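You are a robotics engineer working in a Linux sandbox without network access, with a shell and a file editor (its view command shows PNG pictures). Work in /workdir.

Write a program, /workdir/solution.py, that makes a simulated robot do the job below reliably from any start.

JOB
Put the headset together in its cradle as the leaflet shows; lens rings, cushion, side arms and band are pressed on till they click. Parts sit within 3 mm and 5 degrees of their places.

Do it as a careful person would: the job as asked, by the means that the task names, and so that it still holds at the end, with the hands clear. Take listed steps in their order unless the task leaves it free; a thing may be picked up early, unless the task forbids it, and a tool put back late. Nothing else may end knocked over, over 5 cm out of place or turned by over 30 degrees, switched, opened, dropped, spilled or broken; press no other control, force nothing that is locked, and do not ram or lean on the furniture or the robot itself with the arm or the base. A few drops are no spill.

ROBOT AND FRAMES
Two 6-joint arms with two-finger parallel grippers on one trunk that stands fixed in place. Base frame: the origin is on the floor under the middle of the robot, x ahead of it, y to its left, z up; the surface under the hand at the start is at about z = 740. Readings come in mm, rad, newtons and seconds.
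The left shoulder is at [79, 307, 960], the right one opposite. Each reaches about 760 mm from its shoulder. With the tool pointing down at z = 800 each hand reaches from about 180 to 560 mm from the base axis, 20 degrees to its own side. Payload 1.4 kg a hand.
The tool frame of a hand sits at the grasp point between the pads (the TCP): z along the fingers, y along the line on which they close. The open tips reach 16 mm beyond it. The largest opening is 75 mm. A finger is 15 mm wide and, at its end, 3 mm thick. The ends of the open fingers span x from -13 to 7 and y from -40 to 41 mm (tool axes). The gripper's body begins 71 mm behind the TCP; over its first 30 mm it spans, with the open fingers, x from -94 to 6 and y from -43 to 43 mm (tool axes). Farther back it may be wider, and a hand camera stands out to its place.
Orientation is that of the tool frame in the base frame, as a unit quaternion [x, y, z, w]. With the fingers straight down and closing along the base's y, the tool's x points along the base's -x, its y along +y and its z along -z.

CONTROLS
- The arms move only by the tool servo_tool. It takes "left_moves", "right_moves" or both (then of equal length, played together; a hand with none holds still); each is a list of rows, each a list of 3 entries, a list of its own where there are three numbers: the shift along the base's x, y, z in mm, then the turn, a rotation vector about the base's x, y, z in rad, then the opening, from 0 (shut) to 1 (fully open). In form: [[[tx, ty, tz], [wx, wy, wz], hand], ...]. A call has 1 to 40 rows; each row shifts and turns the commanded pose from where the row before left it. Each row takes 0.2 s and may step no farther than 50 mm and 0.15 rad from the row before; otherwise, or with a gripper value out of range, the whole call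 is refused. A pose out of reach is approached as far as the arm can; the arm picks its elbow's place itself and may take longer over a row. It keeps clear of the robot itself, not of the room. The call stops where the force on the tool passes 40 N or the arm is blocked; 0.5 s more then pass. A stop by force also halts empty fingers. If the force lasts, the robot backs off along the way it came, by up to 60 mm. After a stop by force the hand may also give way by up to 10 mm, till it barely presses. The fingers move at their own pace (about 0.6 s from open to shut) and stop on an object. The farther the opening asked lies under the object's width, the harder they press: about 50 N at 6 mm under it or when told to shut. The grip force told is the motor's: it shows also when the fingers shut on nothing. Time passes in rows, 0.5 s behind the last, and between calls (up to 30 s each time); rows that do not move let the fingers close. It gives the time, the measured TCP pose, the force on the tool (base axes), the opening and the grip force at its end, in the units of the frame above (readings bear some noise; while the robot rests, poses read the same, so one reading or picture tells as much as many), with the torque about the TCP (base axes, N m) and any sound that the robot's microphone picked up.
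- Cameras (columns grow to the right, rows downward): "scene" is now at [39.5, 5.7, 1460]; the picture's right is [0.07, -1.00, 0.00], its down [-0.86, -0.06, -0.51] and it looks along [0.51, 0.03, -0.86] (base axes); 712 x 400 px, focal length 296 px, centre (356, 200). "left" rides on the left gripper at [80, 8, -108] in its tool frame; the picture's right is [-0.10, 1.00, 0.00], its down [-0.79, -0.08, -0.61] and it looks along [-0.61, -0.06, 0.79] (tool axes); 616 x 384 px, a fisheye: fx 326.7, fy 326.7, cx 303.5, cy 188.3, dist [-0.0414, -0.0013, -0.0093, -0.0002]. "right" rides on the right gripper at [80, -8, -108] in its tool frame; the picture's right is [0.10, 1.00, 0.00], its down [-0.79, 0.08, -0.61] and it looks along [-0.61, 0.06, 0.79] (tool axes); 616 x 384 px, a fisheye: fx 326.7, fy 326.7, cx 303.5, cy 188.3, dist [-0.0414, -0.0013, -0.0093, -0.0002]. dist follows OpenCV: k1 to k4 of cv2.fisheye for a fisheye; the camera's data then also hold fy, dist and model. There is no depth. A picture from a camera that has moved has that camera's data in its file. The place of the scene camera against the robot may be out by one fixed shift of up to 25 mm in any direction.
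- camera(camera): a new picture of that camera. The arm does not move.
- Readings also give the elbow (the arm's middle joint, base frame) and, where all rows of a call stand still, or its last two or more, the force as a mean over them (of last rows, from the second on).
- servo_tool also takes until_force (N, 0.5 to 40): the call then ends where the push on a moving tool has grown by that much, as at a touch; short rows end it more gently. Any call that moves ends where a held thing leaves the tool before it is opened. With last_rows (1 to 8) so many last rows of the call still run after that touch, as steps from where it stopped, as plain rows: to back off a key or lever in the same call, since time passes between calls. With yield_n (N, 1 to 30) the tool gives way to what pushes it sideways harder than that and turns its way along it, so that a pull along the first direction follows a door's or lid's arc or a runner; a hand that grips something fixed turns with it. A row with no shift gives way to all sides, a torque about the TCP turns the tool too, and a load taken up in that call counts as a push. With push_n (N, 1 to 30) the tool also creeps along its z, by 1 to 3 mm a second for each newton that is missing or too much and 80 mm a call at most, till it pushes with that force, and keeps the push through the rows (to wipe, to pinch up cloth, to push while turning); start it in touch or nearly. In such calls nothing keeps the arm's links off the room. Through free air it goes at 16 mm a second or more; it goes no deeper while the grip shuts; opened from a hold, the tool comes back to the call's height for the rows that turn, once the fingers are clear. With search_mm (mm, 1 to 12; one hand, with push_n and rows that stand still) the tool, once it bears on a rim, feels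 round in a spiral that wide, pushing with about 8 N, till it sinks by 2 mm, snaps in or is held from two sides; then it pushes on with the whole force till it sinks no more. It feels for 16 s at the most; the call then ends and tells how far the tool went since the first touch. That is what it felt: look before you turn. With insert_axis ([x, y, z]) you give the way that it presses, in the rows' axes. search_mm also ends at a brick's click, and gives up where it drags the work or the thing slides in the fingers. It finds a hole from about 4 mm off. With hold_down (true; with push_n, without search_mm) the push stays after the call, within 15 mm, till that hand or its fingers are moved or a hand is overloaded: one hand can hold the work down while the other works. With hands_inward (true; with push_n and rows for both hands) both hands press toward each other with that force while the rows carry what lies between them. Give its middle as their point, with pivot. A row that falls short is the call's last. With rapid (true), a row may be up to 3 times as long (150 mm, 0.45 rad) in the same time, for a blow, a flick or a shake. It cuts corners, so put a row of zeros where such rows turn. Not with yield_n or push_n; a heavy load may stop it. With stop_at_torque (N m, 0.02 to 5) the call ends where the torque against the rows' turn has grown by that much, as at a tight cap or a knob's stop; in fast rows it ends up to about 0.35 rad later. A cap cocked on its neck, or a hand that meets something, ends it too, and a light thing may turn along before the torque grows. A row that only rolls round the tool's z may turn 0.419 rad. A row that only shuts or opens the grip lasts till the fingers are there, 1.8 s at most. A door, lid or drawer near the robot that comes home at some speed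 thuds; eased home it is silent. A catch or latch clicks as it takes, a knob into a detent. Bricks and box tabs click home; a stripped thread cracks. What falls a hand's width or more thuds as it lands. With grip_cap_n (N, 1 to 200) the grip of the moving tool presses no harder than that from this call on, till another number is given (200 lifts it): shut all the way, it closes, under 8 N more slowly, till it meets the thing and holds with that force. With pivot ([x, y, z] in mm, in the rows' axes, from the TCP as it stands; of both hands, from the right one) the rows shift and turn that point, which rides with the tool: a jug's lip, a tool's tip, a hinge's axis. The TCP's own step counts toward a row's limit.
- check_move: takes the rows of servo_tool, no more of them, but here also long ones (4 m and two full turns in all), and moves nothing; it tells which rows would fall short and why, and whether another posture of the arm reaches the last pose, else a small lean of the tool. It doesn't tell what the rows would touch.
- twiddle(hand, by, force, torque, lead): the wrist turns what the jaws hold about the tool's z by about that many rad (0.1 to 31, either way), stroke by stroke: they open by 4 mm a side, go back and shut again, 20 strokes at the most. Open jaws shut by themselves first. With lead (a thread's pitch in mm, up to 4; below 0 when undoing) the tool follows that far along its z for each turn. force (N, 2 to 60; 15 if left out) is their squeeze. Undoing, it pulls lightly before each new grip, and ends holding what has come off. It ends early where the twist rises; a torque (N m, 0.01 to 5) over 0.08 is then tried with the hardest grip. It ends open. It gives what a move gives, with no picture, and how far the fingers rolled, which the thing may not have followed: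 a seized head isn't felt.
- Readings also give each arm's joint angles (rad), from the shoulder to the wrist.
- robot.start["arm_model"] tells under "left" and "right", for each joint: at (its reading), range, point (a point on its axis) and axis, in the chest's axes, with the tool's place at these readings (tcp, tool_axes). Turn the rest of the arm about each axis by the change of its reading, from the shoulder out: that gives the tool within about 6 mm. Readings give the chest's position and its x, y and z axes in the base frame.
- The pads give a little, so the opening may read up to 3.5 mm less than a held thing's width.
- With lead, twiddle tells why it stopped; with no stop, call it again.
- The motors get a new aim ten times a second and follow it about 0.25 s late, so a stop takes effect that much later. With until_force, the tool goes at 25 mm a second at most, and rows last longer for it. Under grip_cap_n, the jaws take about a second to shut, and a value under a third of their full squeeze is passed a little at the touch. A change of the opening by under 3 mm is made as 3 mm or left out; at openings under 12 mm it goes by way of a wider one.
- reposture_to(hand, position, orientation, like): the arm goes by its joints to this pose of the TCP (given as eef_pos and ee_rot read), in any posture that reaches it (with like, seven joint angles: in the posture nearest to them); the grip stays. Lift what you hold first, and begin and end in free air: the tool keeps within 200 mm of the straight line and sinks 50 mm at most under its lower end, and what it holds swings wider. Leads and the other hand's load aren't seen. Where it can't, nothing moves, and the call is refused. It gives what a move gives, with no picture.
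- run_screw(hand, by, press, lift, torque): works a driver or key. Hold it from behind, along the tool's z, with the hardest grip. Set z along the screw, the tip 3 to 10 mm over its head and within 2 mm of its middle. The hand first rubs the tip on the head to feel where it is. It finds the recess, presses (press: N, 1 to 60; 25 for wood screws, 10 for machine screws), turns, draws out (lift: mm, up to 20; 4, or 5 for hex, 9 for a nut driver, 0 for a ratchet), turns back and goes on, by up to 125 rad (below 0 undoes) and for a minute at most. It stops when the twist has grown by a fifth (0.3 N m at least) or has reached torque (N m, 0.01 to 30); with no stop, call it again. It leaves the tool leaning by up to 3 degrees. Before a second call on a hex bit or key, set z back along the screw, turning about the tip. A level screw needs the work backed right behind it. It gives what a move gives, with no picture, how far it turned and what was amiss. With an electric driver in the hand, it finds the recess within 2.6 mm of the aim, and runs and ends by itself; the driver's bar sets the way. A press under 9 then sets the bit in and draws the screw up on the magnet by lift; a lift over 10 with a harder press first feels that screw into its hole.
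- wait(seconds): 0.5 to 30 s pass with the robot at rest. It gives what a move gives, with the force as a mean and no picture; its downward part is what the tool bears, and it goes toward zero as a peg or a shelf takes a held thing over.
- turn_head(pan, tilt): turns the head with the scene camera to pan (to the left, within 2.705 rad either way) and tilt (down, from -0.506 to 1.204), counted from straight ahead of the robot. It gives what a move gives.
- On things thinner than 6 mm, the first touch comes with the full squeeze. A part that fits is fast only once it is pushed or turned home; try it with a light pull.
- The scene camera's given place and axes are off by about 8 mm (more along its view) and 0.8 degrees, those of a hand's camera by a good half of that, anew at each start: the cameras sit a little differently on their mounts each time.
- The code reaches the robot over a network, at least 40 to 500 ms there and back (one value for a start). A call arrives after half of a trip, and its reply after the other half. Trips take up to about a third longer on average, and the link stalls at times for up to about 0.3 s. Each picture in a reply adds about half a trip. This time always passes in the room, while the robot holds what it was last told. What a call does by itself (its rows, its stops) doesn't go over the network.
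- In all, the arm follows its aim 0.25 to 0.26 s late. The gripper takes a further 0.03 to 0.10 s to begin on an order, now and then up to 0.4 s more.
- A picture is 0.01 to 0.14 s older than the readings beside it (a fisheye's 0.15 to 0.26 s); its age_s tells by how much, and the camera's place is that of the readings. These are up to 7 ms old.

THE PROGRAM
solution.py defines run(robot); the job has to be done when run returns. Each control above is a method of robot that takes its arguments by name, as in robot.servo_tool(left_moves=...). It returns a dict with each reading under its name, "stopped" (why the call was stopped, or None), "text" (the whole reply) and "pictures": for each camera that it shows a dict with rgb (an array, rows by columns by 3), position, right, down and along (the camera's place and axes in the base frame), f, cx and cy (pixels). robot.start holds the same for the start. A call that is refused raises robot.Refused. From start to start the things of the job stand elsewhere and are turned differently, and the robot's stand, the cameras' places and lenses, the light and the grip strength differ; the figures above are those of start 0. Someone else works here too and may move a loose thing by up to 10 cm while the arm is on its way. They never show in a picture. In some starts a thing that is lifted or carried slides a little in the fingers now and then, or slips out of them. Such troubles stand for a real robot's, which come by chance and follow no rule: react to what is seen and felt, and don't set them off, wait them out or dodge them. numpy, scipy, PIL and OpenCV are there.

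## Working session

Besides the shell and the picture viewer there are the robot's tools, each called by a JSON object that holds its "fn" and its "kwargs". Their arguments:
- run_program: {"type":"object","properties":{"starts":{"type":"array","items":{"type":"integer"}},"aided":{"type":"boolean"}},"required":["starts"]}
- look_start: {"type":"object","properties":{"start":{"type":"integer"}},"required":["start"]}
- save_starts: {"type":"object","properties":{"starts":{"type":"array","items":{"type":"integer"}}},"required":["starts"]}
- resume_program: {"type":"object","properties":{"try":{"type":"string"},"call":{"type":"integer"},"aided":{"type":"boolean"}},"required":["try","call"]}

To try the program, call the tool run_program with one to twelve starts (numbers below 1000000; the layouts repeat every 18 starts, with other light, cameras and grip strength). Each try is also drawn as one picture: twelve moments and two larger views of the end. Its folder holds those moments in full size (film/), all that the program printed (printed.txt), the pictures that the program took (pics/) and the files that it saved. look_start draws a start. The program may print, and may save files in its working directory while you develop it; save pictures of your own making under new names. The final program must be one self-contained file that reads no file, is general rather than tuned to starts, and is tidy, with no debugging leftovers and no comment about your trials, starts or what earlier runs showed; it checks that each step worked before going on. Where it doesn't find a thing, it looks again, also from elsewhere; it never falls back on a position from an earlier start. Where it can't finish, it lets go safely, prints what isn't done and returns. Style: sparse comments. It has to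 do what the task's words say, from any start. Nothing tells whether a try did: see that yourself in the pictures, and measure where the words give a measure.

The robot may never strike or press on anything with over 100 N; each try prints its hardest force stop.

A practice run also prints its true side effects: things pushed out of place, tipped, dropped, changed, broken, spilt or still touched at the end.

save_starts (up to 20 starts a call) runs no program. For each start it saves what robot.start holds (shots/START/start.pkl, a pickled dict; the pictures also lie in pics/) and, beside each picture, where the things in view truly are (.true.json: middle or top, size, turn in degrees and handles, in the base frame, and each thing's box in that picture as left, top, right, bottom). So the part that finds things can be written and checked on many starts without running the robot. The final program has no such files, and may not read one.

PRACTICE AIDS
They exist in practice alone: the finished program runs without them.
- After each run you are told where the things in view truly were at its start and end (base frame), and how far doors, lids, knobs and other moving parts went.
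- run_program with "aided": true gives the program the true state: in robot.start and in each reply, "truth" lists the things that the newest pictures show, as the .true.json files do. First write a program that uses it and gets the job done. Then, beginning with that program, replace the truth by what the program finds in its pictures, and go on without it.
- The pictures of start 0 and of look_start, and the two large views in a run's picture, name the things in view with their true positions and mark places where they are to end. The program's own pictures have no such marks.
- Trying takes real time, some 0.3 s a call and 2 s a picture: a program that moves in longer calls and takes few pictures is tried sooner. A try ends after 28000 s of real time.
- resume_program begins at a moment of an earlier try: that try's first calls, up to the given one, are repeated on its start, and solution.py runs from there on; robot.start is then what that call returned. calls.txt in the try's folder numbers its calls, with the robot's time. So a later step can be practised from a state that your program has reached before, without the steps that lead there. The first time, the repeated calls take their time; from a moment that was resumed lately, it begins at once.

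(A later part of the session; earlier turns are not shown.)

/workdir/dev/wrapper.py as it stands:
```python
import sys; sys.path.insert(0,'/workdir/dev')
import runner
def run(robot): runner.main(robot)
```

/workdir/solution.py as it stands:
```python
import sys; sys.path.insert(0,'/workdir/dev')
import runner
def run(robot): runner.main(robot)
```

```bash
cd /workdir && sed -n 1680,2120p dev/final.py
```

```text
    def leaning(self, height, force, aside=0.):
        T = nudge(self.goal(height), np.r_[np.broadcast_to(aside, 2), 0, 0, 0, 0])
        return self.arm.leaning(T @ inv(self.part.local), -force * UP, T[:3, 3])

    def land(self):
        arm, engage = self.arm, self.engage
        guides = apply(self.part.local, self.handling.guides)
        arm.line(self.above(engage + 7), 5)
        arm.settle(self.above(engage + 7), guides, 2, 3, 2)
        self.sight()
        arm.settle(self.above(engage + 4.5), guides, 1, 2.5, 4)
        sag = arm.sag
        arm.line(self.above(engage - 6), 2)
        arm.sag = sag
        arm.push(arm.command, 0.015)

    def lower(self):
        """Works the part down as far as it goes without force; False if it isn't in its guides."""
        force, last, inside = 2, np.inf, False
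        for _ in range(6):
            seen = self.look(loaded=True)
            beside, height = self.miss()
            inside = inside or beside < 3 and height < self.engage - 5
            entering = seen and beside < (3.5 if height > self.engage - 6 else 6) and height < self.engage - 1.2
            if not inside and not entering:
                return False
            if height < 3:
                return True
            force += 3 * (height > last - 2)
            if force > 8:
                break
            last, aside = height, -3 * gap(self.goal(), self.part.pose)[:2] * (height > self.engage - 5)
            for _ in range(4):
                low = max(height - 7, 0)
                self.arm.push(self.leaning(low, force, aside), 0.01 + 0.006 * force, self.leaning(low, 2))
                before, height, aside = height, self.miss()[1], 0.
                if height < 3 or height > before - 3:
                    break
        return inside

    def press(self):
        for force in (3,) if not self.clicks else (21,) if self.part.kind is CUSHION else (21, 27, 33):
            self.arm.push(self.leaning(0, force), 0.03, self.leaning(0, 0.5))
            if self.arm.sounds:
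                break

    def release(self):
        arm, part = self.arm, self.part
        arm.held = None
        arm.grip(arm.width + 8)
        part.parent, part.local = self.base, self.seat
        arm.line(withdrawn(part.kind, part.pose, arm.tool.pose), 6)

    def seated(self):
        bench, part = self.bench, self.part
        for _ in range(2):
            part.local = self.seat
            fit = bench.study([bench.picture(arm) for arm in self.watchers], self.watchers, {part: spread(2, 2)})
            share, count = fit.support([part])
            beside, height = self.miss()
            seen, upright = share > 0.55 and count > 15, part.pose[2, 2] > np.cos(3 * DEG)
            if seen and upright and beside < 2.5 and height < (2 if self.final else 3.5):
                return True
            self.watch()
        return False

    def run(self):
        arm, part, bench = self.arm, self.part, self.bench
        bench.travel(arm, arm.aim(self.above(self.handling.hover)))
        self.lookouts = self.plan_lookouts()
        self.watch()
        self.sight()
        arm.settle(self.above(self.handling.hover), apply(part.local, self.handling.guides), 4, 6, 3)
        stalls = 0
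        for attempt in range(6):
            if attempt in (2, 4):
                self.watch(140)
            self.land()
            down = self.lower() or arm.sounds
            beside, height = self.miss()
            if down or not arm.lift(self.engage + 7 - height):
                return self.finish()
            stalls += beside < 1.5 and 5.5 < height < 7.6
            if part.kind is RING and part in bench.ever_fallen and stalls > 1:
                part.local = part.local @ RING.flip
                raise Trouble('the lens ring rests on its lens, so it is upside down')
        raise Trouble(f'the {part.kind.name} would not go on')

    def finish(self):
        arm, part, bench = self.arm, self.part, self.bench
        self.press()
        self.release()
        clicked = arm.sounds[-1:] == ['snap']
        if not clicked and not self.seated():
            bench.fallen = part
            raise Trouble(f'the {part.kind.name} does not sit in its place')
        if self.clicks and not clicked:
            raise Trouble(f'the {part.kind.name} did not click')
        if self.final or clicked:
            part.local = bench.seats[part] = self.seat
        else:
            bench.tried[arm, part] = 0.


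# ---------------------------------------------------------------- the job

SOCKETS = [shift(x, 0, 30.4) for x in (-SOCKET, SOCKET)]
STEPS = [(RING, [shift(x, LENS[1], 54.7) for x in (-LENS[0], LENS[0])]),
         (SPACER, [shift(0, 0, 54.3)]),
         (CUSHION, [shift(0, 0, 67)]),
         (SIDE_ARM, SOCKETS),
         (BAND, [shift(0, 0, 30.4 + TONGUE)])]

# A way to take a part and carry it to a place on a base (None: the table), where the tool ends at aim.
Plan = namedtuple('Plan', 'cost arm part grasp tool skew aim base place final', defaults=[None] * 9)


class Job(Bench):
    def __init__(self, robot):
        super().__init__(robot)
        self.tried = defaultdict(float)

    def takings(self, arm, part):
        handling = HANDLING[part.kind]
        obstacles = Obstacles(self.things, touch=part)
        cost, tools, skews = rate(arm, part.kind, part.pose, obstacles, handling.gape, 28, handling.skews)
        return cost + self.tried[arm, part], tools, skews

    def puttings(self, arm, part, T):
        handling, placed = HANDLING[part.kind], Body(part.kind, T)
        obstacles = Obstacles([b for b in self.things if b is not part] + [placed], touch=placed)
        return rate(arm, part.kind, T, obstacles, 8, handling.hover)[:2]

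    def vacant(self, part, T):
        return all(norm(b.pose[:3, 3] - T[:3, 3]) > 12 for b in self.things if b.kind is part.kind and b is not part)

    def clearings(self, part, lies):
        """Where the part may be left on the table, clear of everything, as (base, place)."""
        grid = np.meshgrid(np.arange(330, 600, 45), np.arange(-450, 460, 45), np.arange(12) * np.pi / 6)
        x, y, yaw = (v.ravel() for v in grid)
        places = np.vstack([shift(x, y, TABLE) @ turn('z', yaw) @ lie for lie in lies])
        points = apply(places, part.mesh.P[::len(part.mesh.P) // 60])
        clear = Obstacles([b for b in self.things if b is not part]).distance(points, floor=False)
        return [(None, T) for T in places[(clear > 30) & (points[..., 0].min(1) > 285)]]

    def holes(self, part):
        holes = [(self.visor, T) for T in SOCKETS] + [(b, T) for b in self.things if b.kind is BLOCK for T in SLOTS]
        return [(b, T) for b, T in holes if part.kind is SIDE_ARM and self.vacant(part, b.pose @ T)]

    def plan(self, part, seat):
        """The best way to bring a part to its seat or, if that is easier, to a place from which it can be put on."""
        handling, plans = HANDLING[part.kind], [Plan(np.inf)]
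        if not self.vacant(part, self.visor.pose @ seat):
            return plans[0]
        takings = {arm: self.takings(arm, part) for arm in self.arms}
        seatings = {arm: self.puttings(arm, part, self.visor.pose @ seat) for arm in self.arms}
        for cost, _ in seatings.values():
            cost[handling.makeshift] = np.inf

        def consider(puttings, extra, *target):
            for arm, (taking, tools, skews) in takings.items():
                cost = taking + handling.costs + puttings[arm][0] + extra
                k = cost.argmin()
                plans.append(Plan(cost[k], arm, part, k, tools[k], skews[k], puttings[arm][1][k], *target))

        consider(seatings, 0, self.visor, seat, True)
        if min(plan.cost for plan in plans) < 8:
            return min(plans, key=lambda plan: plan.cost)
        places = self.holes(part)
        if part.kind is not SIDE_ARM or not part.parent:
            places += self.clearings(part, part.kind.lies)
        if places:
            poses = np.array([base.pose @ T if base else T for base, T in places])
            way = norm(poses[:, :3, 3] - part.pose[:3, 3]) / 250 + np.where(poses[:, 2, 2] > 0.9, 1, 6)
            there, on = np.full((2, len(places)), np.inf)
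            for arm in self.arms:
                index = np.flatnonzero(np.isfinite(takings[arm][0]) | np.isfinite(seatings[arm][0]))
                for A in part.kind.alike:
                    cost = ease(arm, poses[:, None] @ (A @ handling.grasps[index])) + handling.costs[index]
                    there = np.minimum(there, (cost + takings[arm][0][index]).min(1, initial=np.inf))
                    on = np.minimum(on, (cost + seatings[arm][0][index]).min(1, initial=np.inf))
            in_hole = np.array([bool(base) for base, _ in places])
            for i in np.argsort(there + np.minimum(on, 30) + way - 50 * in_hole)[:30]:
                puttings = {arm: self.puttings(arm, part, poses[i]) for arm in self.arms}
                onward = min((puttings[arm][0] + handling.costs + seatings[arm][0]).min() for arm in self.arms)
                consider(puttings, onward + way[i], *places[i], False)
        return min(plans, key=lambda plan: plan.cost)

    def choose(self, firsts, parts, seats):
        """The best first move among these like parts, with an eye on the one that is left; gives it with the seat."""
        options = []
        for part, seat in product(firsts, seats):
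            plan, was = self.plan(part, seat), (part.parent, part.local)
            part.parent, part.local = self.visor, seat
            rest = [self.plan(p, s).cost for p, s in product(parts, seats) if p is not part and s is not seat]
            part.parent, part.local = was
            options.append((plan.cost + min(sum(rest), 100), plan, seat))
        return min(options, key=lambda option: option[0])[1:]

    def pinch(self, arm, part, tool, width, opening):
        """Shuts the fingers on a part, following it to where the hand's camera sees it."""
        grip = inv(part.pose) @ tool
        arm.opening, arm.sounds = min(opening, OPEN), []
        self.travel(arm, arm.aim(withdrawn(part.kind, part.pose, tool)))
        arm.grip(arm.opening)
        share = self.examine(part, arm, self.picture(arm)).support([part, part.chain()[-1]])[0]
        if share < 0.55:
            raise Trouble(f'the {part.kind.name} is no longer where it was')
        tool = part.pose @ grip
        back = withdrawn(part.kind, part.pose, tool)
        arm.settle(back, TIP, 2, 4, 2)
        sag = arm.sag
        arm.line(nudge(tool, 0.12 * gap(tool, back)))
        if norm(gap(tool, arm.tool.pose)[:3]) < 0.12 * norm(gap(tool, back)[:3]) + 7:
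            arm.settle(tool, TIP, 1.5, 1.5, 4)
        if norm(gap(tool, arm.tool.pose)[:3]) < 5:
            arm.grip(0)
        if abs(arm.width + 0.7 - width) > 3.5:
            arm.sag = sag
            arm.grip(opening)
            arm.line(back)
            raise Trouble(f'the fingers missed the {part.kind.name}')

    def take(self, plan):
        arm, part, handling = plan.arm, plan.part, HANDLING[plan.part.kind]
        width, grip = handling.widths[plan.grasp], inv(part.pose) @ plan.tool
        self.park(self.other(arm))
        self.pinch(arm, part, plan.tool, width, width + handling.gape + 25 * abs(plan.skew))
        part.ride(arm.tool)
        part.local = turn('x', plan.skew) @ part.local
        part.local = shift(0, -apply(part.local, grip[:3, 3])[1], 0) @ part.local
        arm.held, arm.held_width, self.fallen = part, arm.width, None
        arm.held_doubt = arm.grip_doubt(1)
        arm.sag = arm.leaning(arm.tool.pose, handling.weight * UP, part.middle) - arm.aim(arm.tool.pose)

    def press_ends(self, cushion, seat):
        """Presses the cushion home with a hand at each end, which puts the push through its middle."""
        poses = {}
        try:
            for arm in self.arms:
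                tools = cushion.pose @ CUSHION_ENDS
                tools = tools[(tools[:, 1, 3] - cushion.pose[1, 3]) * arm.sign > 0]
                cost = rate_tools(arm, CUSHION, cushion.pose, tools[None], np.full(len(tools), 9.3),
                                  Obstacles(self.things, touch=cushion), 14, 10)[0] + 3 * (1 + tools[:, 2, 2])
                if np.isinf(cost.min()):
                    raise Trouble('no way to press the cushion')
                if not poses:
                    self.park(self.other(arm))
                self.pinch(arm, cushion, tools[cost.argmin()], 9.3, 23)
                poses[arm] = arm.tool.pose
            for force in (7, 12, 15, 18):
                for arm, T in poses.items():
                    arm.push(arm.leaning(T, -force * UP, apply(T, np.array([0, 0, 8.]))), 0.01 * (force > 7))
                if any(arm.sounds for arm in poses):
                    break
        finally:
            for arm, T in poses.items():
                arm.push(arm.leaning(T, -0.5 * UP, T[:3, 3]))
            for arm, T in poses.items():
                arm.grip(19)
                arm.line(withdrawn(CUSHION, cushion.pose, T), 6)
        sounds = [sound for arm in poses for sound in arm.sounds]
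        if sounds.count('snap') <= sounds.count('pop'):
            raise Trouble('the cushion did not click')
        cushion.local = self.seats[cushion] = seat

    def reseat(self):
        """Pushes the visor off the stop that it rests on, with the fingertips, so that it drops into the cradle."""
        wall = max(WALLS, key=lambda T: gap(self.visor.local @ T, T)[:3] @ T[:3, 0])
        grips = np.array([wall @ turn('y', t * DEG) @ turn('z', roll * DEG) @ shift(0, 0, -16)
                          for t in range(100, 151, 10) for roll in range(0, 360, 45)])
        costs = [rate_tools(arm, BAND, None, self.visor.pose @ grips[None], np.zeros(len(grips)),
                            Obstacles(self.things, touch=self.visor), 0, 0)[0] for arm in self.arms]
        if np.isinf(np.min(costs)):
            raise Trouble('no way to push the visor')
        i, k = np.unravel_index(np.argmin(costs), np.shape(costs))
        arm, tool, home = self.arms[i], self.visor.pose @ grips[k], self.cradle.pose @ grips[k]
        inward, back = (self.cradle.pose @ wall)[:3, 0], tool @ shift(0, 0, -55)
        self.park(self.other(arm))
        arm.opening = 0.
        self.travel(arm, arm.aim(back))
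        self.study([self.picture(arm)], [arm])
        arm.settle(shift(-6 * inward) @ tool, TIP, 2, 2, 3)
        arm.push(arm.leaning(home, 6 * inward - UP, apply(home, TIP[0])), 0.01)
        arm.line(back, 6)

    def check_visor(self):
        for attempt in range(4):
            if self.visor_sits():
                return
            if self.visor_raised() and attempt < 3:
                self.attempt(self.reseat)
        raise Trouble('the visor was not seen to lie flat in the cradle')

    def put_down(self, arm, place):
        part = arm.held
        place = flat(place, part.kind)
        self.travel(arm, arm.aim(shift(0, 0, 28) @ place @ inv(part.local)))
        self.study([self.picture(arm)], [arm])
        tool = place @ inv(part.local)
        arm.line(shift(0, 0, 10) @ tool, 4)
        arm.settle(shift(0, 0, 10) @ tool, np.zeros((1, 3)), 3, 2, 2)
        sag = arm.sag
        arm.line(shift(0, 0, -6) @ tool, 2)
        arm.sag = sag
        arm.push(arm.q + sag)
        self.let_go(arm)
        self.tried[arm, part] = 0.

    def let_go(self, arm):
        part, arm.held = arm.held, None
        part.ride(None)
        back, part.pose = withdrawn(part.kind, part.pose, arm.tool.pose), flat(part.pose, part.kind)
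        arm.grip(arm.held_width + HANDLING[part.kind].gape)
        arm.line(back, 6)

    def set_aside(self, arm):
        """Leaves the held part wherever that is easiest as it now sits in the fingers."""
        part = arm.held
        places = self.holes(part) + self.clearings(part, [nearest_lie(part.pose, part.kind)])
        if not arm.lift(30):
            raise Trouble(f'the {part.kind.name} is stuck')
        poses = np.array([base.pose @ T if base else T for base, T in places])
        tools = poses @ part.kind.alike[:, None] @ inv(part.local)
        cost = rate_tools(arm, part.kind, poses, shift(0, 0, 4) @ tools, np.full(len(places), arm.width),
                          Obstacles([b for b in self.things if b is not part]), 8, 28)
        cost += norm(tools[..., :3, 3] - arm.tool.pose[:3, 3]) / 100 + [0 if base else 8 for base, _ in places]
        if np.isinf(cost).all():
            raise Trouble(f'no place to leave the {part.kind.name}')
        k, i = np.unravel_index(cost.argmin(), cost.shape)
        self.park(self.other(arm))
        self.bring(Plan(0, arm, part, aim=tools[k, i], base=places[i][0], place=places[i][1], final=False))

    def bring(self, plan):
        if plan.base:
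            Fitting(self, plan).run()
        else:
            self.put_down(plan.arm, plan.aim @ plan.part.local)

    def fit_next(self, kind, seats):
        parts = [b for b in self.things if b.kind is kind and b not in self.seats]
        if not parts:
            raise Trouble(f'no {kind.name} was found')
        plan = Plan(0, part=self.fallen) if self.fallen in parts else self.choose(parts, parts, seats)[0]
        part = plan.part or parts[0]
        self.locate(part, plan.arm or self.nearest(part))
        plan, seat = self.choose([part], parts, seats)
        base, place = part.parent, part.local
        in_place = base is self.visor and norm(place[:3, 3] - seat[:3, 3]) < 5
        if in_place and kind is CUSHION:
            return self.press_ends(part, seat)
        if not plan.arm:
            raise Trouble(f'no way to take the {kind.name}')
        grasps = HANDLING[kind].grasps
        self.tried[plan.arm, part] += 1.5 * (norm(gap(grasps[plan.grasp], grasps) * SCALE) < 25)
        self.take(plan)
        if in_place and plan.final:
            return Fitting(self, plan).finish()
        if not plan.arm.lift(32):
            self.let_go(plan.arm)
            part.parent, part.local = base, place
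            raise Trouble(f'the {kind.name} is stuck')
        self.bring(plan)

    def free(self, seats):
        return [s for s in seats if all(norm(s[:3, 3] - taken[:3, 3]) > 5 for taken in self.seats.values())]

    def attempt(self, action, *args):
        try:
            action(*args)
            return True
        except (Trouble, self.robot.Refused, ValueError) as trouble:
            print(trouble)
            return False

    def empty_hands(self):
        for arm in self.arms:
            for _ in range(2):
                if arm.holding():
                    self.attempt(self.set_aside, arm)
            if arm.held:
                self.fallen = arm.held
                self.attempt(self.let_go, arm)

    def recover(self):
        """Frees the hands after a step has failed, and sees to the visor, which a part in the hand may have moved."""
        if any(arm.holding() for arm in self.arms):
            self.attempt(self.visor_sits)
        self.empty_hands()
        if self.visor_raised():
            self.attempt(self.check_visor)

    def clear(self, arm):
        """Takes a hand away from the work, straight up if there is no other way."""
        if not self.attempt(self.park, arm):
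            arm.line(shift(0, 0, 60) @ arm.tool.pose)
            self.park(arm)

    def work(self):
        for kind, seats in STEPS:
            for _ in range(3 * len(seats) + 4):
                if self.free(seats):
                    if not self.attempt(self.fit_next, kind, self.free(seats)):
                        self.recover()
            if self.free(seats):
                break


def run(robot):
    job = Job(robot)
    if job.attempt(job.survey):
        job.work()
    left = [kind.name for kind, seats in STEPS for _ in job.free(seats)]
    done = not left and job.attempt(job.check_visor)
    for arm in job.arms:
        job.attempt(job.clear, arm)
    if left:
        print('Not put on: ' + ', '.join(left))
    else:
        print('The headset is together' + (' in its cradle.' if done else ', but may not sit right in its cradle.'))
```

```bash
cd /workdir && ls pics | head -80; ls runs | tail -30; ls shots | head -30; df -h /workdir | tail -1
```

```text
leaf.png
s.png
s1.png
s2.png
sc0.png
sc1.png
sc2.png
034_start82
034_start83
034_start84
034_start85
034_start86
034_start87
034_start88
034_start89
034_start90
035_start87
036_start87
037_start87
038_start100
038_start101
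038_start102
038_start91
038_start92
038_start93
038_start94
038_start95
038_start96
038_start97
038_start98
038_start99
fake0
fake1
fake13
fake3
fake4
r018
0
1
10
11
12
13
14
15
16
17
18
19
2
20
21
22
23
24
25
26
27
28
29
3
30
31
32
33
34
35
/dev/vda        252G   42G   40G  52% /
```

View /workdir/pics/leaf.png

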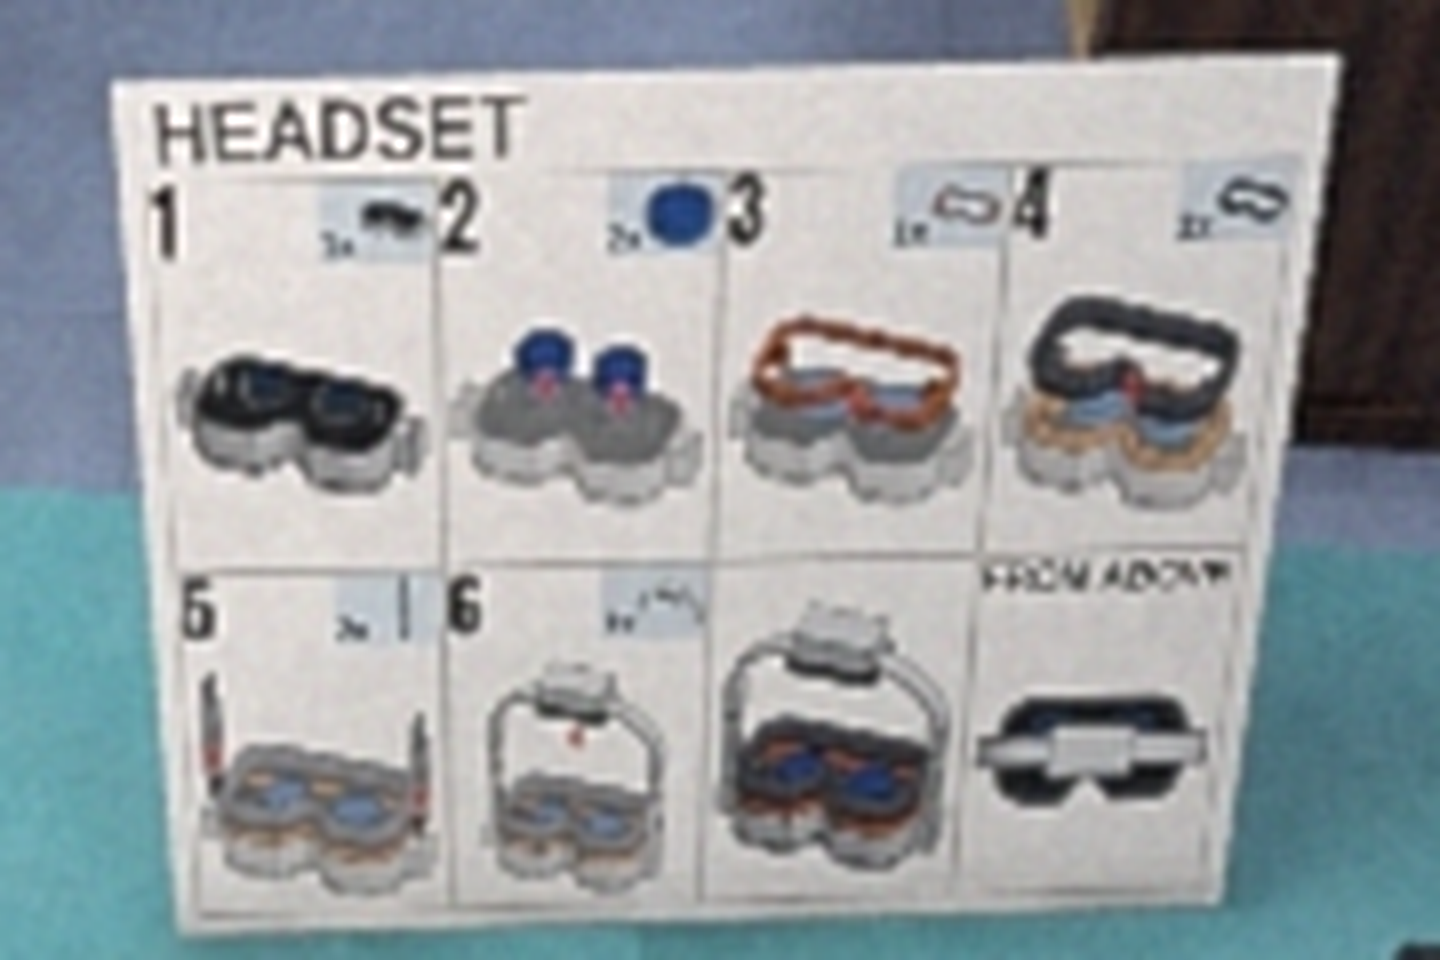

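```bash
cd /workdir && ls runs/038_start91 runs/038_start91/pics | head -40; ls runs/038_start91/film
```

```text
runs/038_start91:
calls.pkl
calls.txt
ck
film
film.png
notes.txt
ov
pics
printed.txt
sol_used.py
solution.py
st

runs/038_start91/pics:
000_left.json
000_left.png
000_right.json
000_right.png
000_scene.json
000_scene.png
005_scene.json
005_scene.png
008_left.json
008_left.png
010_left.json
010_left.png
013_left.json
013_left.png
016_left.json
016_left.png
020_right.json
020_right.png
023_right.json
023_right.png
026_right.json
026_right.png
028_right.json
028_right.png
034_right.json
00_0s.png
01_26s.png
02_50s.png
03_75s.png
04_112s.png
05_143s.png
06_175s.png
07_233s.png
08_300s.png
09_378s.png
10_472s.png
11_565s.png
```

```bash
cd /workdir && cat > /tmp/leaf.py <<'E'
import cv2, numpy as np, glob
tiles=[]
for s in list(range(85,103)):
    d=glob.glob(f'runs/03[48]_start{s}')[0]
    im=cv2.imread(sorted(glob.glob(d+'/pics/*_scene.png'))[1])
    g=cv2.cvtColor(im,cv2.COLOR_BGR2HSV)
    m=((g[...,1]<35)&(g[...,2]>140)).astype(np.uint8); m[230:]=0; m[:,:120]=0; m[:,560:]=0
    m=cv2.morphologyEx(m,cv2.MORPH_CLOSE,np.ones((5,5)))
    m=cv2.morphologyEx(m,cv2.MORPH_OPEN,np.ones((5,5)))
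    n,l,st,c=cv2.connectedComponentsWithStats(m)
    k=1+st[1:,4].argmax(); x,y,w,h,_=st[k]
    t=cv2.resize(im[max(y-3,0):y+h+3,max(x-3,0):x+w+3],(330,230),interpolation=cv2.INTER_CUBIC)
    cv2.putText(t,str(s),(280,20),0,0.6,(0,0,255),2); tiles.append(t)
tiles+= [0*tiles[0]]*2
cv2.imwrite('pics/s.png',np.vstack([np.hstack(tiles[i:i+5]) for i in range(0,20,5)]))
E
python3 /tmp/leaf.py
```

```text
(no output)
```

View /workdir/pics/s.png

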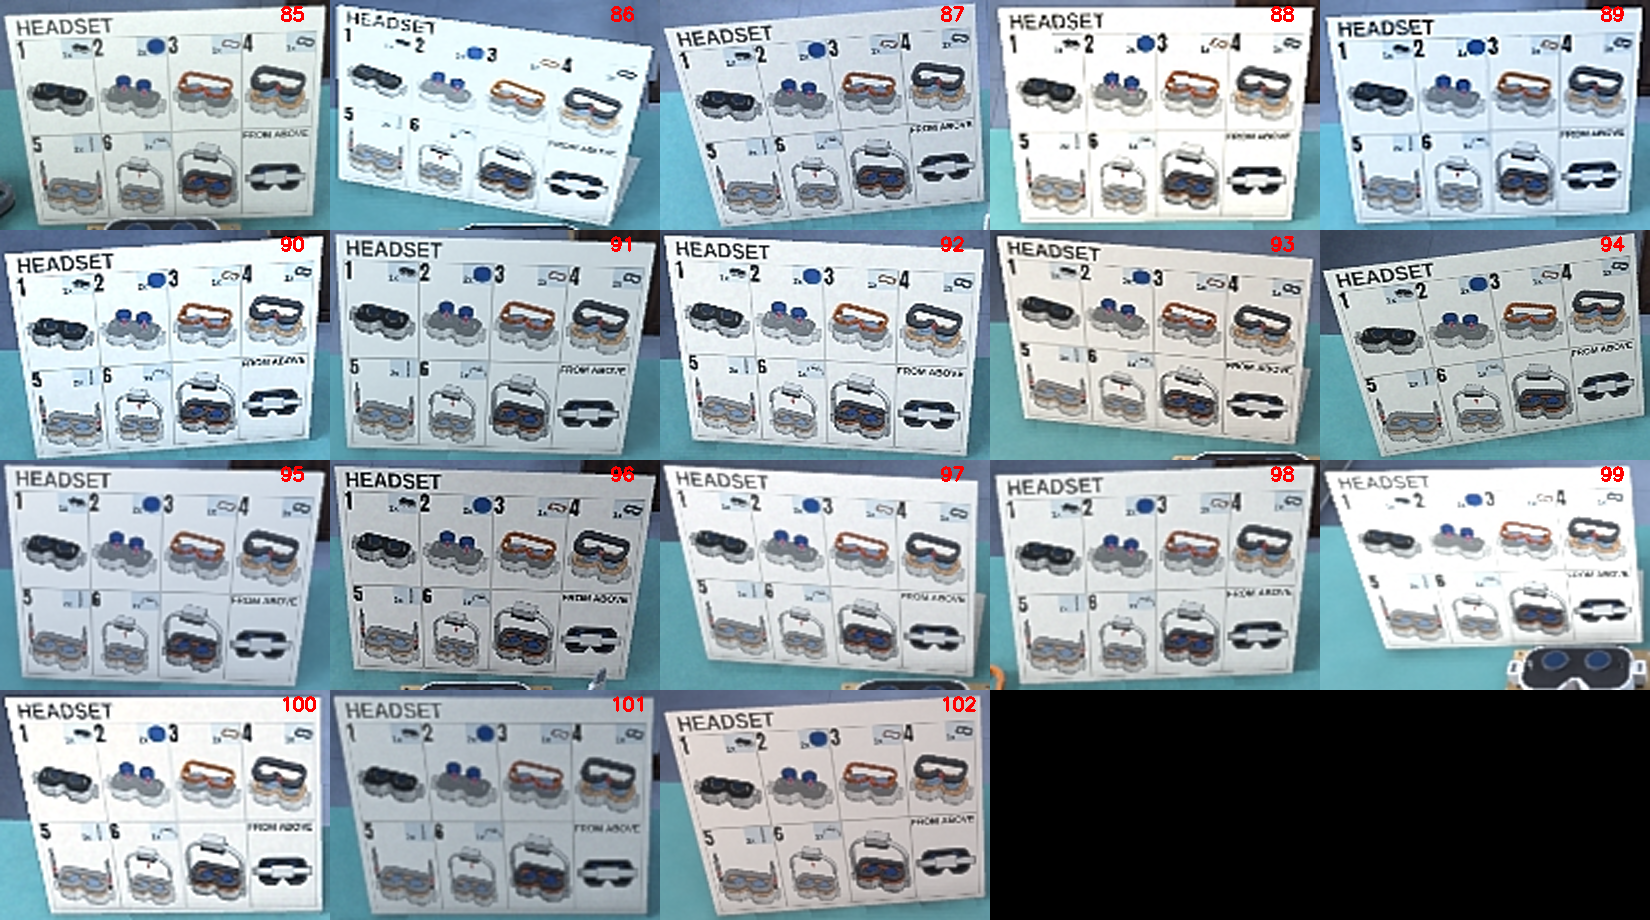

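```bash
cd /workdir && cp dev/final.py solution.py && cp -r src src_038 && md5sum solution.py
```

```text
88c8ce7c66f6516bcc9442be1cc8f100  solution.py
```

{"fn": "run_program", "kwargs": {"starts": [103,104,105,106,107,108,109,110,111,112,113,114]}}

```text
start 103: the program ran to its end; ended at 602 s after 294 calls; force stops 0; side effects: none; picture: runs/039_start103/film.png
truly, at the start (base frame, mm): spacer frame middle [484.0, 305.0, 746.0], turned 161.0 degrees; lens ring middle [458.0, 143.0, 747.0], turned 152.0 degrees; side arm middle [468.0, -215.0, 807.0], turned -17.0 degrees; lens ring middle [397.0, -18.0, 747.0], turned 178.0 degrees; side arm middle [511.0, -228.0, 807.0], turned -17.0 degrees; face cushion middle [699.0, 381.0, 754.0], turned 141.0 degrees; battery band middle [549.0, -342.0, 798.0], turned 172.0 degrees; slotted block middle [490.0, -222.0, 752.0], turned -17.0 degrees; band rest middle [592.0, -340.0, 751.0], turned -16.0 degrees
truly, at the end (base frame, mm): spacer frame middle [600.0, 70.0, 800.0], turned -89.0 degrees; lens ring middle [609.0, 102.0, 802.0], turned 137.0 degrees; side arm middle [601.0, -24.0, 832.0], turned -90.0 degrees; lens ring middle [610.0, 38.0, 802.0], turned -166.0 degrees; side arm middle [598.0, 164.0, 831.0], turned 90.0 degrees; face cushion middle [600.0, 70.0, 820.0], turned -89.0 degrees; battery band middle [600.0, 70.0, 919.0], turned 91.0 degrees
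the cushion did not click
The headset is together in its cradle.

start 104: the program ran to its end; ended at 603 s after 265 calls; force stops 0; side effects: none; picture: runs/039_start104/film.png
truly, at the start (base frame, mm): spacer frame middle [546.0, 252.0, 746.0], turned -11.0 degrees; lens ring middle [470.0, 95.0, 747.0], turned -167.0 degrees; side arm middle [450.0, -196.0, 807.0], turned -12.0 degrees; lens ring middle [433.0, -47.0, 747.0], turned 174.0 degrees; side arm middle [494.0, -205.0, 807.0], turned -12.0 degrees; face cushion middle [467.0, 446.0, 754.0], turned -117.0 degrees; battery band middle [682.0, -401.0, 798.0], turned 108.0 degrees; slotted block middle [472.0, -200.0, 752.0], turned -12.0 degrees; band rest middle [633.0, -322.0, 751.0], turned 4.0 degrees
truly, at the end (base frame, mm): spacer frame middle [599.0, 69.0, 800.0], turned -90.0 degrees; lens ring middle [609.0, 37.0, 802.0], turned 177.0 degrees; side arm middle [599.0, 163.0, 832.0], turned 89.0 degrees; lens ring middle [609.0, 101.0, 802.0], turned 174.0 degrees; side arm middle [599.0, -25.0, 832.0], turned -90.0 degrees; face cushion middle [599.0, 69.0, 820.0], turned -90.0 degrees; battery band middle [599.0, 69.0, 919.0], turned 90.0 degrees
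the cushion did not click
The headset is together in its cradle.

start 105: the program ran to its end; ended at 548 s after 255 calls; force stops 0; side effects: none; picture: runs/039_start105/film.png
truly, at the start (base frame, mm): spacer frame middle [370.0, 372.0, 746.0], turned -175.0 degrees; lens ring middle [333.0, 193.0, 747.0], turned 153.0 degrees; side arm middle [496.0, -71.0, 807.0], turned 12.0 degrees; lens ring middle [365.0, -26.0, 747.0], turned 84.0 degrees; side arm middle [540.0, -62.0, 807.0], turned 12.0 degrees; face cushion middle [396.0, 540.0, 754.0], turned -139.0 degrees; battery band middle [560.0, -268.0, 798.0], turned 149.0 degrees; headset visor middle [500.0, 170.0, 783.0], turned -90.0 degrees; slotted block middle [518.0, -66.0, 752.0], turned 12.0 degrees; band rest middle [529.0, -192.0, 751.0], turned 2.0 degrees; leaflet middle [714.0, 165.0, 873.0], turned -83.0 degrees
truly, at the end (base frame, mm): spacer frame middle [499.0, 169.0, 800.0], turned -91.0 degrees; lens ring middle [509.0, 137.0, 802.0], turned -26.0 degrees; side arm middle [498.0, 75.0, 832.0], turned 89.0 degrees; lens ring middle [510.0, 201.0, 802.0], turned 83.0 degrees; side arm middle [501.0, 263.0, 832.0], turned -93.0 degrees; face cushion middle [500.0, 169.0, 820.0], turned -91.0 degrees; battery band middle [500.0, 169.0, 919.0], turned -91.0 degrees
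The headset is together in its cradle.

start 106: the program ran to its end; ended at 549 s after 252 calls; force stops 0; side effects: none; picture: runs/039_start106/film.png
truly, at the start (base frame, mm): spacer frame middle [459.0, 261.0, 746.0], turned -20.0 degrees; lens ring middle [347.0, -26.0, 747.0], turned 130.0 degrees; side arm middle [400.0, -197.0, 807.0], turned -15.0 degrees; lens ring middle [539.0, -96.0, 747.0], turned -40.0 degrees; side arm middle [443.0, -208.0, 807.0], turned -15.0 degrees; face cushion middle [512.0, 427.0, 754.0], turned -27.0 degrees; battery band middle [511.0, -400.0, 798.0], turned -130.0 degrees; headset visor middle [500.0, 70.0, 783.0], turned -90.0 degrees; slotted block middle [422.0, -203.0, 752.0], turned -15.0 degrees; band rest middle [480.0, -305.0, 751.0], turned 0.0 degrees
truly, at the end (base frame, mm): spacer frame middle [499.0, 70.0, 800.0], turned -91.0 degrees; lens ring middle [510.0, 101.0, 802.0], turned 127.0 degrees; side arm middle [501.0, 164.0, 832.0], turned -90.0 degrees; lens ring middle [509.0, 37.0, 802.0], turned -88.0 degrees; side arm middle [499.0, -24.0, 832.0], turned -90.0 degrees; face cushion middle [500.0, 70.0, 820.0], turned -91.0 degrees; battery band middle [500.0, 70.0, 919.0], turned -91.0 degrees
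the lens ring is no longer where it was
The headset is together in its cradle.

start 107: the program ran to its end; ended at 698 s after 307 calls; force stops 0; side effects: none; picture: runs/039_start107/film.png
truly, at the start (base frame, mm): spacer frame middle [369.0, 193.0, 746.0], turned 83.0 degrees; lens ring middle [354.0, -97.0, 747.0], turned 66.0 degrees; side arm middle [471.0, -132.0, 807.0], turned 21.0 degrees; lens ring middle [603.0, -77.0, 747.0], turned 2.0 degrees; side arm middle [513.0, -116.0, 807.0], turned 21.0 degrees; face cushion middle [467.0, 413.0, 754.0], turned 14.0 degrees; battery band middle [394.0, -383.0, 794.0], turned -171.0 degrees; slotted block middle [492.0, -124.0, 752.0], turned 21.0 degrees; headset visor middle [500.0, 70.0, 783.0], turned -90.0 degrees; band rest middle [396.0, -325.0, 751.0], turned 26.0 degrees
truly, at the end (base frame, mm): spacer frame middle [499.0, 68.0, 800.0], turned -90.0 degrees; lens ring middle [509.0, 101.0, 802.0], turned 70.0 degrees; side arm middle [499.0, 163.0, 832.0], turned 90.0 degrees; lens ring middle [509.0, 37.0, 802.0], turned 2.0 degrees; side arm middle [499.0, -25.0, 832.0], turned 90.0 degrees; face cushion middle [499.0, 69.0, 820.0], turned -90.0 degrees; battery band middle [499.0, 69.0, 919.0], turned -90.0 degrees
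the spacer is no longer where it was
the band slipped out of the fingers
The headset is together in its cradle.

start 108: the program ran to its end; ended at 575 s after 281 calls; force stops 0; side effects: none; picture: runs/039_start108/film.png
truly, at the start (base frame, mm): spacer frame middle [436.0, 202.0, 746.0], turned 10.0 degrees; lens ring middle [386.0, -210.0, 747.0], turned 65.0 degrees; side arm middle [475.0, -214.0, 807.0], turned 24.0 degrees; lens ring middle [607.0, -246.0, 747.0], turned 18.0 degrees; side arm middle [516.0, -196.0, 807.0], turned 24.0 degrees; face cushion middle [434.0, 383.0, 754.0], turned 141.0 degrees; battery band middle [618.0, -498.0, 794.0], turned 72.0 degrees; slotted block middle [496.0, -205.0, 752.0], turned 24.0 degrees; headset visor middle [500.0, -30.0, 783.0], turned -90.0 degrees; band rest middle [608.0, -432.0, 751.0], turned -28.0 degrees
truly, at the end (base frame, mm): spacer frame middle [499.0, -29.0, 800.0], turned -90.0 degrees; lens ring middle [509.0, -61.0, 802.0], turned 34.0 degrees; side arm middle [499.0, -123.0, 832.0], turned 90.0 degrees; lens ring middle [509.0, 3.0, 802.0], turned 47.0 degrees; side arm middle [499.0, 65.0, 832.0], turned 89.0 degrees; face cushion middle [499.0, -29.0, 820.0], turned -90.0 degrees; battery band middle [499.0, -29.0, 919.0], turned 90.0 degrees
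the fingers missed the cushion
The headset is together in its cradle.

start 109: the program ran to its end; ended at 526 s after 240 calls; force stops 0; side effects: none; picture: runs/039_start109/film.png
truly, at the start (base frame, mm): spacer frame middle [351.0, -53.0, 746.0], turned -92.0 degrees; lens ring middle [621.0, -136.0, 747.0], turned -32.0 degrees; side arm middle [460.0, -229.0, 807.0], turned 12.0 degrees; lens ring middle [355.0, -297.0, 747.0], turned -76.0 degrees; side arm middle [504.0, -220.0, 807.0], turned 12.0 degrees; face cushion middle [455.0, 264.0, 754.0], turned -122.0 degrees; battery band middle [437.0, -428.0, 798.0], turned 29.0 degrees; slotted block middle [482.0, -224.0, 752.0], turned 12.0 degrees; band rest middle [522.0, -415.0, 751.0], turned 8.0 degrees; headset visor middle [500.0, -30.0, 783.0], turned -90.0 degrees
truly, at the end (base frame, mm): spacer frame middle [499.0, -31.0, 800.0], turned -90.0 degrees; lens ring middle [509.0, 1.0, 802.0], turned 0.0 degrees; side arm middle [499.0, 63.0, 832.0], turned 89.0 degrees; lens ring middle [509.0, -63.0, 802.0], turned 43.0 degrees; side arm middle [499.0, -125.0, 832.0], turned 91.0 degrees; face cushion middle [499.0, -31.0, 820.0], turned -90.0 degrees; battery band middle [499.0, -31.0, 919.0], turned 90.0 degrees
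The headset is together in its cradle.

start 110: the program ran to its end; ended at 611 s after 260 calls; force stops 0; side effects: none; picture: runs/039_start110/film.png
truly, at the start (base frame, mm): spacer frame middle [568.0, 189.0, 746.0], turned -175.0 degrees; lens ring middle [360.0, 39.0, 747.0], turned 110.0 degrees; side arm middle [358.0, -235.0, 807.0], turned 23.0 degrees; lens ring middle [561.0, -260.0, 747.0], turned -85.0 degrees; side arm middle [400.0, -217.0, 807.0], turned 23.0 degrees; face cushion middle [572.0, 365.0, 754.0], turned -1.0 degrees; battery band middle [511.0, -438.0, 794.0], turned 88.0 degrees; slotted block middle [379.0, -226.0, 752.0], turned 23.0 degrees; band rest middle [540.0, -377.0, 751.0], turned 20.0 degrees; headset visor middle [500.0, 20.0, 783.0], turned -90.0 degrees
truly, at the end (base frame, mm): spacer frame middle [499.0, 20.0, 800.0], turned -90.0 degrees; lens ring middle [509.0, 51.0, 802.0], turned 111.0 degrees; side arm middle [499.0, 113.0, 832.0], turned 89.0 degrees; lens ring middle [510.0, -13.0, 802.0], turned -54.0 degrees; side arm middle [500.0, -75.0, 832.0], turned 90.0 degrees; face cushion middle [499.0, 19.0, 820.0], turned -90.0 degrees; battery band middle [499.0, 19.0, 919.0], turned -90.0 degrees
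The headset is together in its cradle.

start 111: the program ran to its end; ended at 667 s after 268 calls; force stops 0; side effects: none; picture: runs/039_start111/film.png
truly, at the start (base frame, mm): spacer frame middle [377.0, 256.0, 746.0], turned 10.0 degrees; lens ring middle [360.0, 43.0, 747.0], turned -122.0 degrees; side arm middle [482.0, -81.0, 807.0], turned 1.0 degrees; lens ring middle [353.0, -172.0, 747.0], turned 175.0 degrees; side arm middle [527.0, -80.0, 807.0], turned 1.0 degrees; face cushion middle [398.0, 457.0, 754.0], turned 59.0 degrees; battery band middle [596.0, -338.0, 794.0], turned 83.0 degrees; slotted block middle [505.0, -81.0, 752.0], turned 1.0 degrees; headset visor middle [500.0, 70.0, 783.0], turned -90.0 degrees; band rest middle [512.0, -286.0, 751.0], turned -1.0 degrees
truly, at the end (base frame, mm): spacer frame middle [499.0, 69.0, 800.0], turned -90.0 degrees; lens ring middle [509.0, 101.0, 802.0], turned -136.0 degrees; side arm middle [499.0, 163.0, 832.0], turned -92.0 degrees; lens ring middle [509.0, 37.0, 802.0], turned -171.0 degrees; side arm middle [499.0, -25.0, 832.0], turned 90.0 degrees; face cushion middle [499.0, 69.0, 820.0], turned -90.0 degrees; battery band middle [499.0, 69.0, 919.0], turned 90.0 degrees
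The headset is together in its cradle.

start 112: the program ran to its end; ended at 628 s after 237 calls; force stops 0; side effects: none; picture: runs/039_start112/film.png
truly, at the start (base frame, mm): spacer frame middle [383.0, 305.0, 746.0], turned -161.0 degrees; lens ring middle [384.0, 25.0, 747.0], turned 126.0 degrees; side arm middle [470.0, -130.0, 807.0], turned -40.0 degrees; lens ring middle [643.0, -197.0, 747.0], turned 0.0 degrees; side arm middle [505.0, -158.0, 807.0], turned -40.0 degrees; face cushion middle [517.0, 444.0, 754.0], turned 1.0 degrees; battery band middle [602.0, -368.0, 798.0], turned 173.0 degrees; slotted block middle [487.0, -144.0, 752.0], turned -40.0 degrees; band rest middle [570.0, -348.0, 751.0], turned 17.0 degrees; headset visor middle [500.0, 70.0, 783.0], turned -90.0 degrees
truly, at the end (base frame, mm): spacer frame middle [499.0, 69.0, 800.0], turned -90.0 degrees; lens ring middle [510.0, 101.0, 802.0], turned 94.0 degrees; side arm middle [500.0, 163.0, 832.0], turned -92.0 degrees; lens ring middle [509.0, 37.0, 802.0], turned 42.0 degrees; side arm middle [499.0, -25.0, 832.0], turned -90.0 degrees; face cushion middle [499.0, 69.0, 820.0], turned -91.0 degrees; battery band middle [499.0, 69.0, 919.0], turned -91.0 degrees
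The headset is together in its cradle.

start 113: the program ran to its end; ended at 658 s after 270 calls; force stops 0; side effects: none; picture: runs/039_start113/film.png
truly, at the start (base frame, mm): spacer frame middle [357.0, 230.0, 746.0], turned -83.0 degrees; lens ring middle [403.0, -11.0, 747.0], turned 5.0 degrees; side arm middle [462.0, -159.0, 807.0], turned -1.0 degrees; lens ring middle [518.0, -25.0, 747.0], turned 179.0 degrees; side arm middle [507.0, -159.0, 807.0], turned -1.0 degrees; face cushion middle [396.0, 526.0, 754.0], turned 90.0 degrees; battery band middle [433.0, -320.0, 798.0], turned -148.0 degrees; headset visor middle [500.0, 120.0, 783.0], turned -90.0 degrees; slotted block middle [485.0, -159.0, 752.0], turned -1.0 degrees; band rest middle [461.0, -265.0, 751.0], turned 10.0 degrees
truly, at the end (base frame, mm): spacer frame middle [499.0, 119.0, 800.0], turned -90.0 degrees; lens ring middle [509.0, 151.0, 802.0], turned 39.0 degrees; side arm middle [500.0, 213.0, 832.0], turned -90.0 degrees; lens ring middle [509.0, 87.0, 802.0], turned 177.0 degrees; side arm middle [499.0, 25.0, 832.0], turned -89.0 degrees; face cushion middle [499.0, 119.0, 820.0], turned -90.0 degrees; battery band middle [499.0, 119.0, 919.0], turned -90.0 degrees
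the lens ring is no longer where it was
The headset is together in its cradle.

start 114: the program ran to its end; ended at 969 s after 353 calls; force stops 0; side effects: none; picture: runs/039_start114/film.png
truly, at the start (base frame, mm): spacer frame middle [474.0, 221.0, 746.0], turned -4.0 degrees; lens ring middle [303.0, -174.0, 747.0], turned 89.0 degrees; side arm middle [474.0, -168.0, 807.0], turned 31.0 degrees; lens ring middle [399.0, 57.0, 747.0], turned 131.0 degrees; side arm middle [513.0, -145.0, 807.0], turned 31.0 degrees; face cushion middle [398.0, 389.0, 754.0], turned -111.0 degrees; battery band middle [458.0, -422.0, 798.0], turned -29.0 degrees; band rest middle [392.0, -365.0, 751.0], turned 2.0 degrees; slotted block middle [493.0, -157.0, 752.0], turned 31.0 degrees; headset visor middle [500.0, 20.0, 783.0], turned -90.0 degrees
truly, at the end (base frame, mm): spacer frame middle [499.0, 20.0, 800.0], turned -90.0 degrees; lens ring middle [509.0, -13.0, 802.0], turned 178.0 degrees; side arm middle [500.0, 113.0, 832.0], turned 89.0 degrees; lens ring middle [509.0, 51.0, 802.0], turned 5.0 degrees; side arm middle [499.0, -75.0, 832.0], turned 90.0 degrees; face cushion middle [499.0, 19.0, 820.0], turned -90.0 degrees; battery band middle [499.0, 19.0, 919.0], turned 90.0 degrees; band rest middle [392.0, -365.0, 751.0], turned 2.0 degrees
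the lens ring is no longer where it was
the cushion is no longer where it was
The headset is together in its cradle.
```

View /workdir/runs/039_start114/film.png

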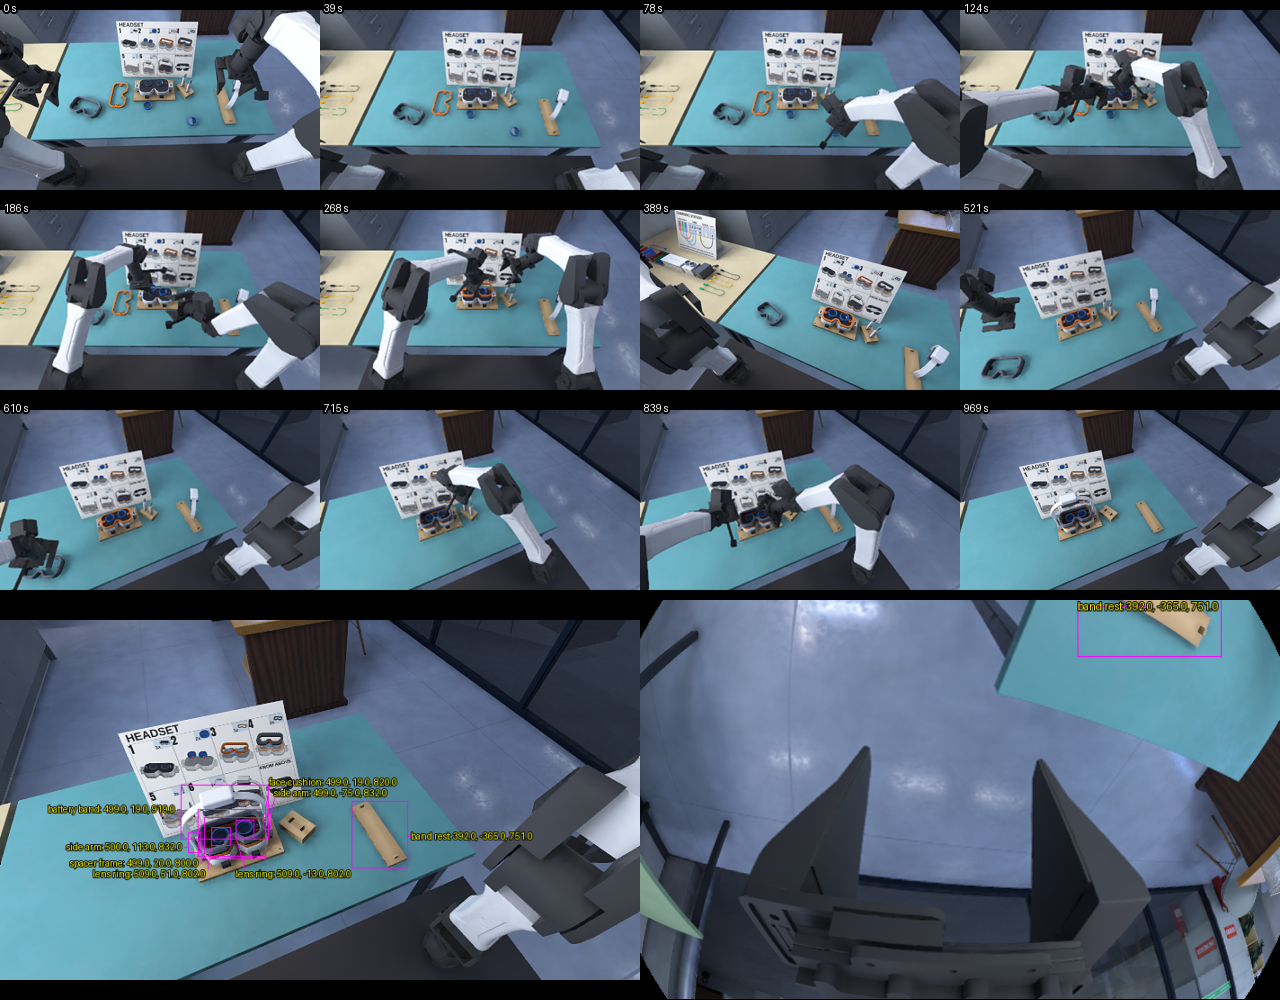

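```bash
cd /workdir && cut -c1-110 runs/039_start114/calls.txt | grep -n -v servo | awk 'NR>8' | head -130 | cut -c1-80 | column -c 200 | head -70
```

```text
bash: column: command not found
```

```bash
cd /workdir && cp dev/wrapper.py solution.py
```

```text
(no output)
```

{"fn": "run_program", "kwargs": {"starts": [114,108]}}

```text
start 114: the program ran to its end; ended at 714 s after 286 calls; force stops 0; side effects: none; picture: runs/040_start114/film.png
truly, at the start (base frame, mm): spacer frame middle [474.0, 221.0, 746.0], turned -4.0 degrees; lens ring middle [303.0, -174.0, 747.0], turned 89.0 degrees; side arm middle [474.0, -168.0, 807.0], turned 31.0 degrees; lens ring middle [399.0, 57.0, 747.0], turned 131.0 degrees; side arm middle [513.0, -145.0, 807.0], turned 31.0 degrees; face cushion middle [398.0, 389.0, 754.0], turned -111.0 degrees; battery band middle [458.0, -422.0, 798.0], turned -29.0 degrees; band rest middle [392.0, -365.0, 751.0], turned 2.0 degrees; slotted block middle [493.0, -157.0, 752.0], turned 31.0 degrees; headset visor middle [500.0, 20.0, 783.0], turned -90.0 degrees
truly, at the end (base frame, mm): spacer frame middle [499.0, 19.0, 800.0], turned -90.0 degrees; lens ring middle [509.0, -13.0, 802.0], turned 178.0 degrees; side arm middle [499.0, 113.0, 832.0], turned 89.0 degrees; lens ring middle [509.0, 51.0, 802.0], turned 74.0 degrees; side arm middle [499.0, -75.0, 832.0], turned 90.0 degrees; face cushion middle [499.0, 19.0, 820.0], turned -90.0 degrees; battery band middle [499.0, 19.0, 919.0], turned 90.0 degrees; band rest middle [392.0, -365.0, 751.0], turned 2.0 degrees
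The headset is together in its cradle.

start 108: the program ran to its end; ended at 606 s after 287 calls; force stops 0; side effects: none; picture: runs/040_start108/film.png
truly, at the start (base frame, mm): spacer frame middle [436.0, 202.0, 746.0], turned 10.0 degrees; lens ring middle [386.0, -210.0, 747.0], turned 65.0 degrees; side arm middle [475.0, -214.0, 807.0], turned 24.0 degrees; lens ring middle [607.0, -246.0, 747.0], turned 18.0 degrees; side arm middle [516.0, -196.0, 807.0], turned 24.0 degrees; face cushion middle [434.0, 383.0, 754.0], turned 141.0 degrees; battery band middle [618.0, -498.0, 794.0], turned 72.0 degrees; slotted block middle [496.0, -205.0, 752.0], turned 24.0 degrees; headset visor middle [500.0, -30.0, 783.0], turned -90.0 degrees; band rest middle [608.0, -432.0, 751.0], turned -28.0 degrees
truly, at the end (base frame, mm): spacer frame middle [499.0, -29.0, 800.0], turned -90.0 degrees; lens ring middle [509.0, -61.0, 802.0], turned 32.0 degrees; side arm middle [499.0, 65.0, 832.0], turned 90.0 degrees; lens ring middle [509.0, 3.0, 802.0], turned 47.0 degrees; side arm middle [499.0, -123.0, 832.0], turned 91.0 degrees; face cushion middle [499.0, -29.0, 820.0], turned -90.0 degrees; battery band middle [499.0, -29.0, 919.0], turned 90.0 degrees
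the cushion did not click
The headset is together in its cradle.
```

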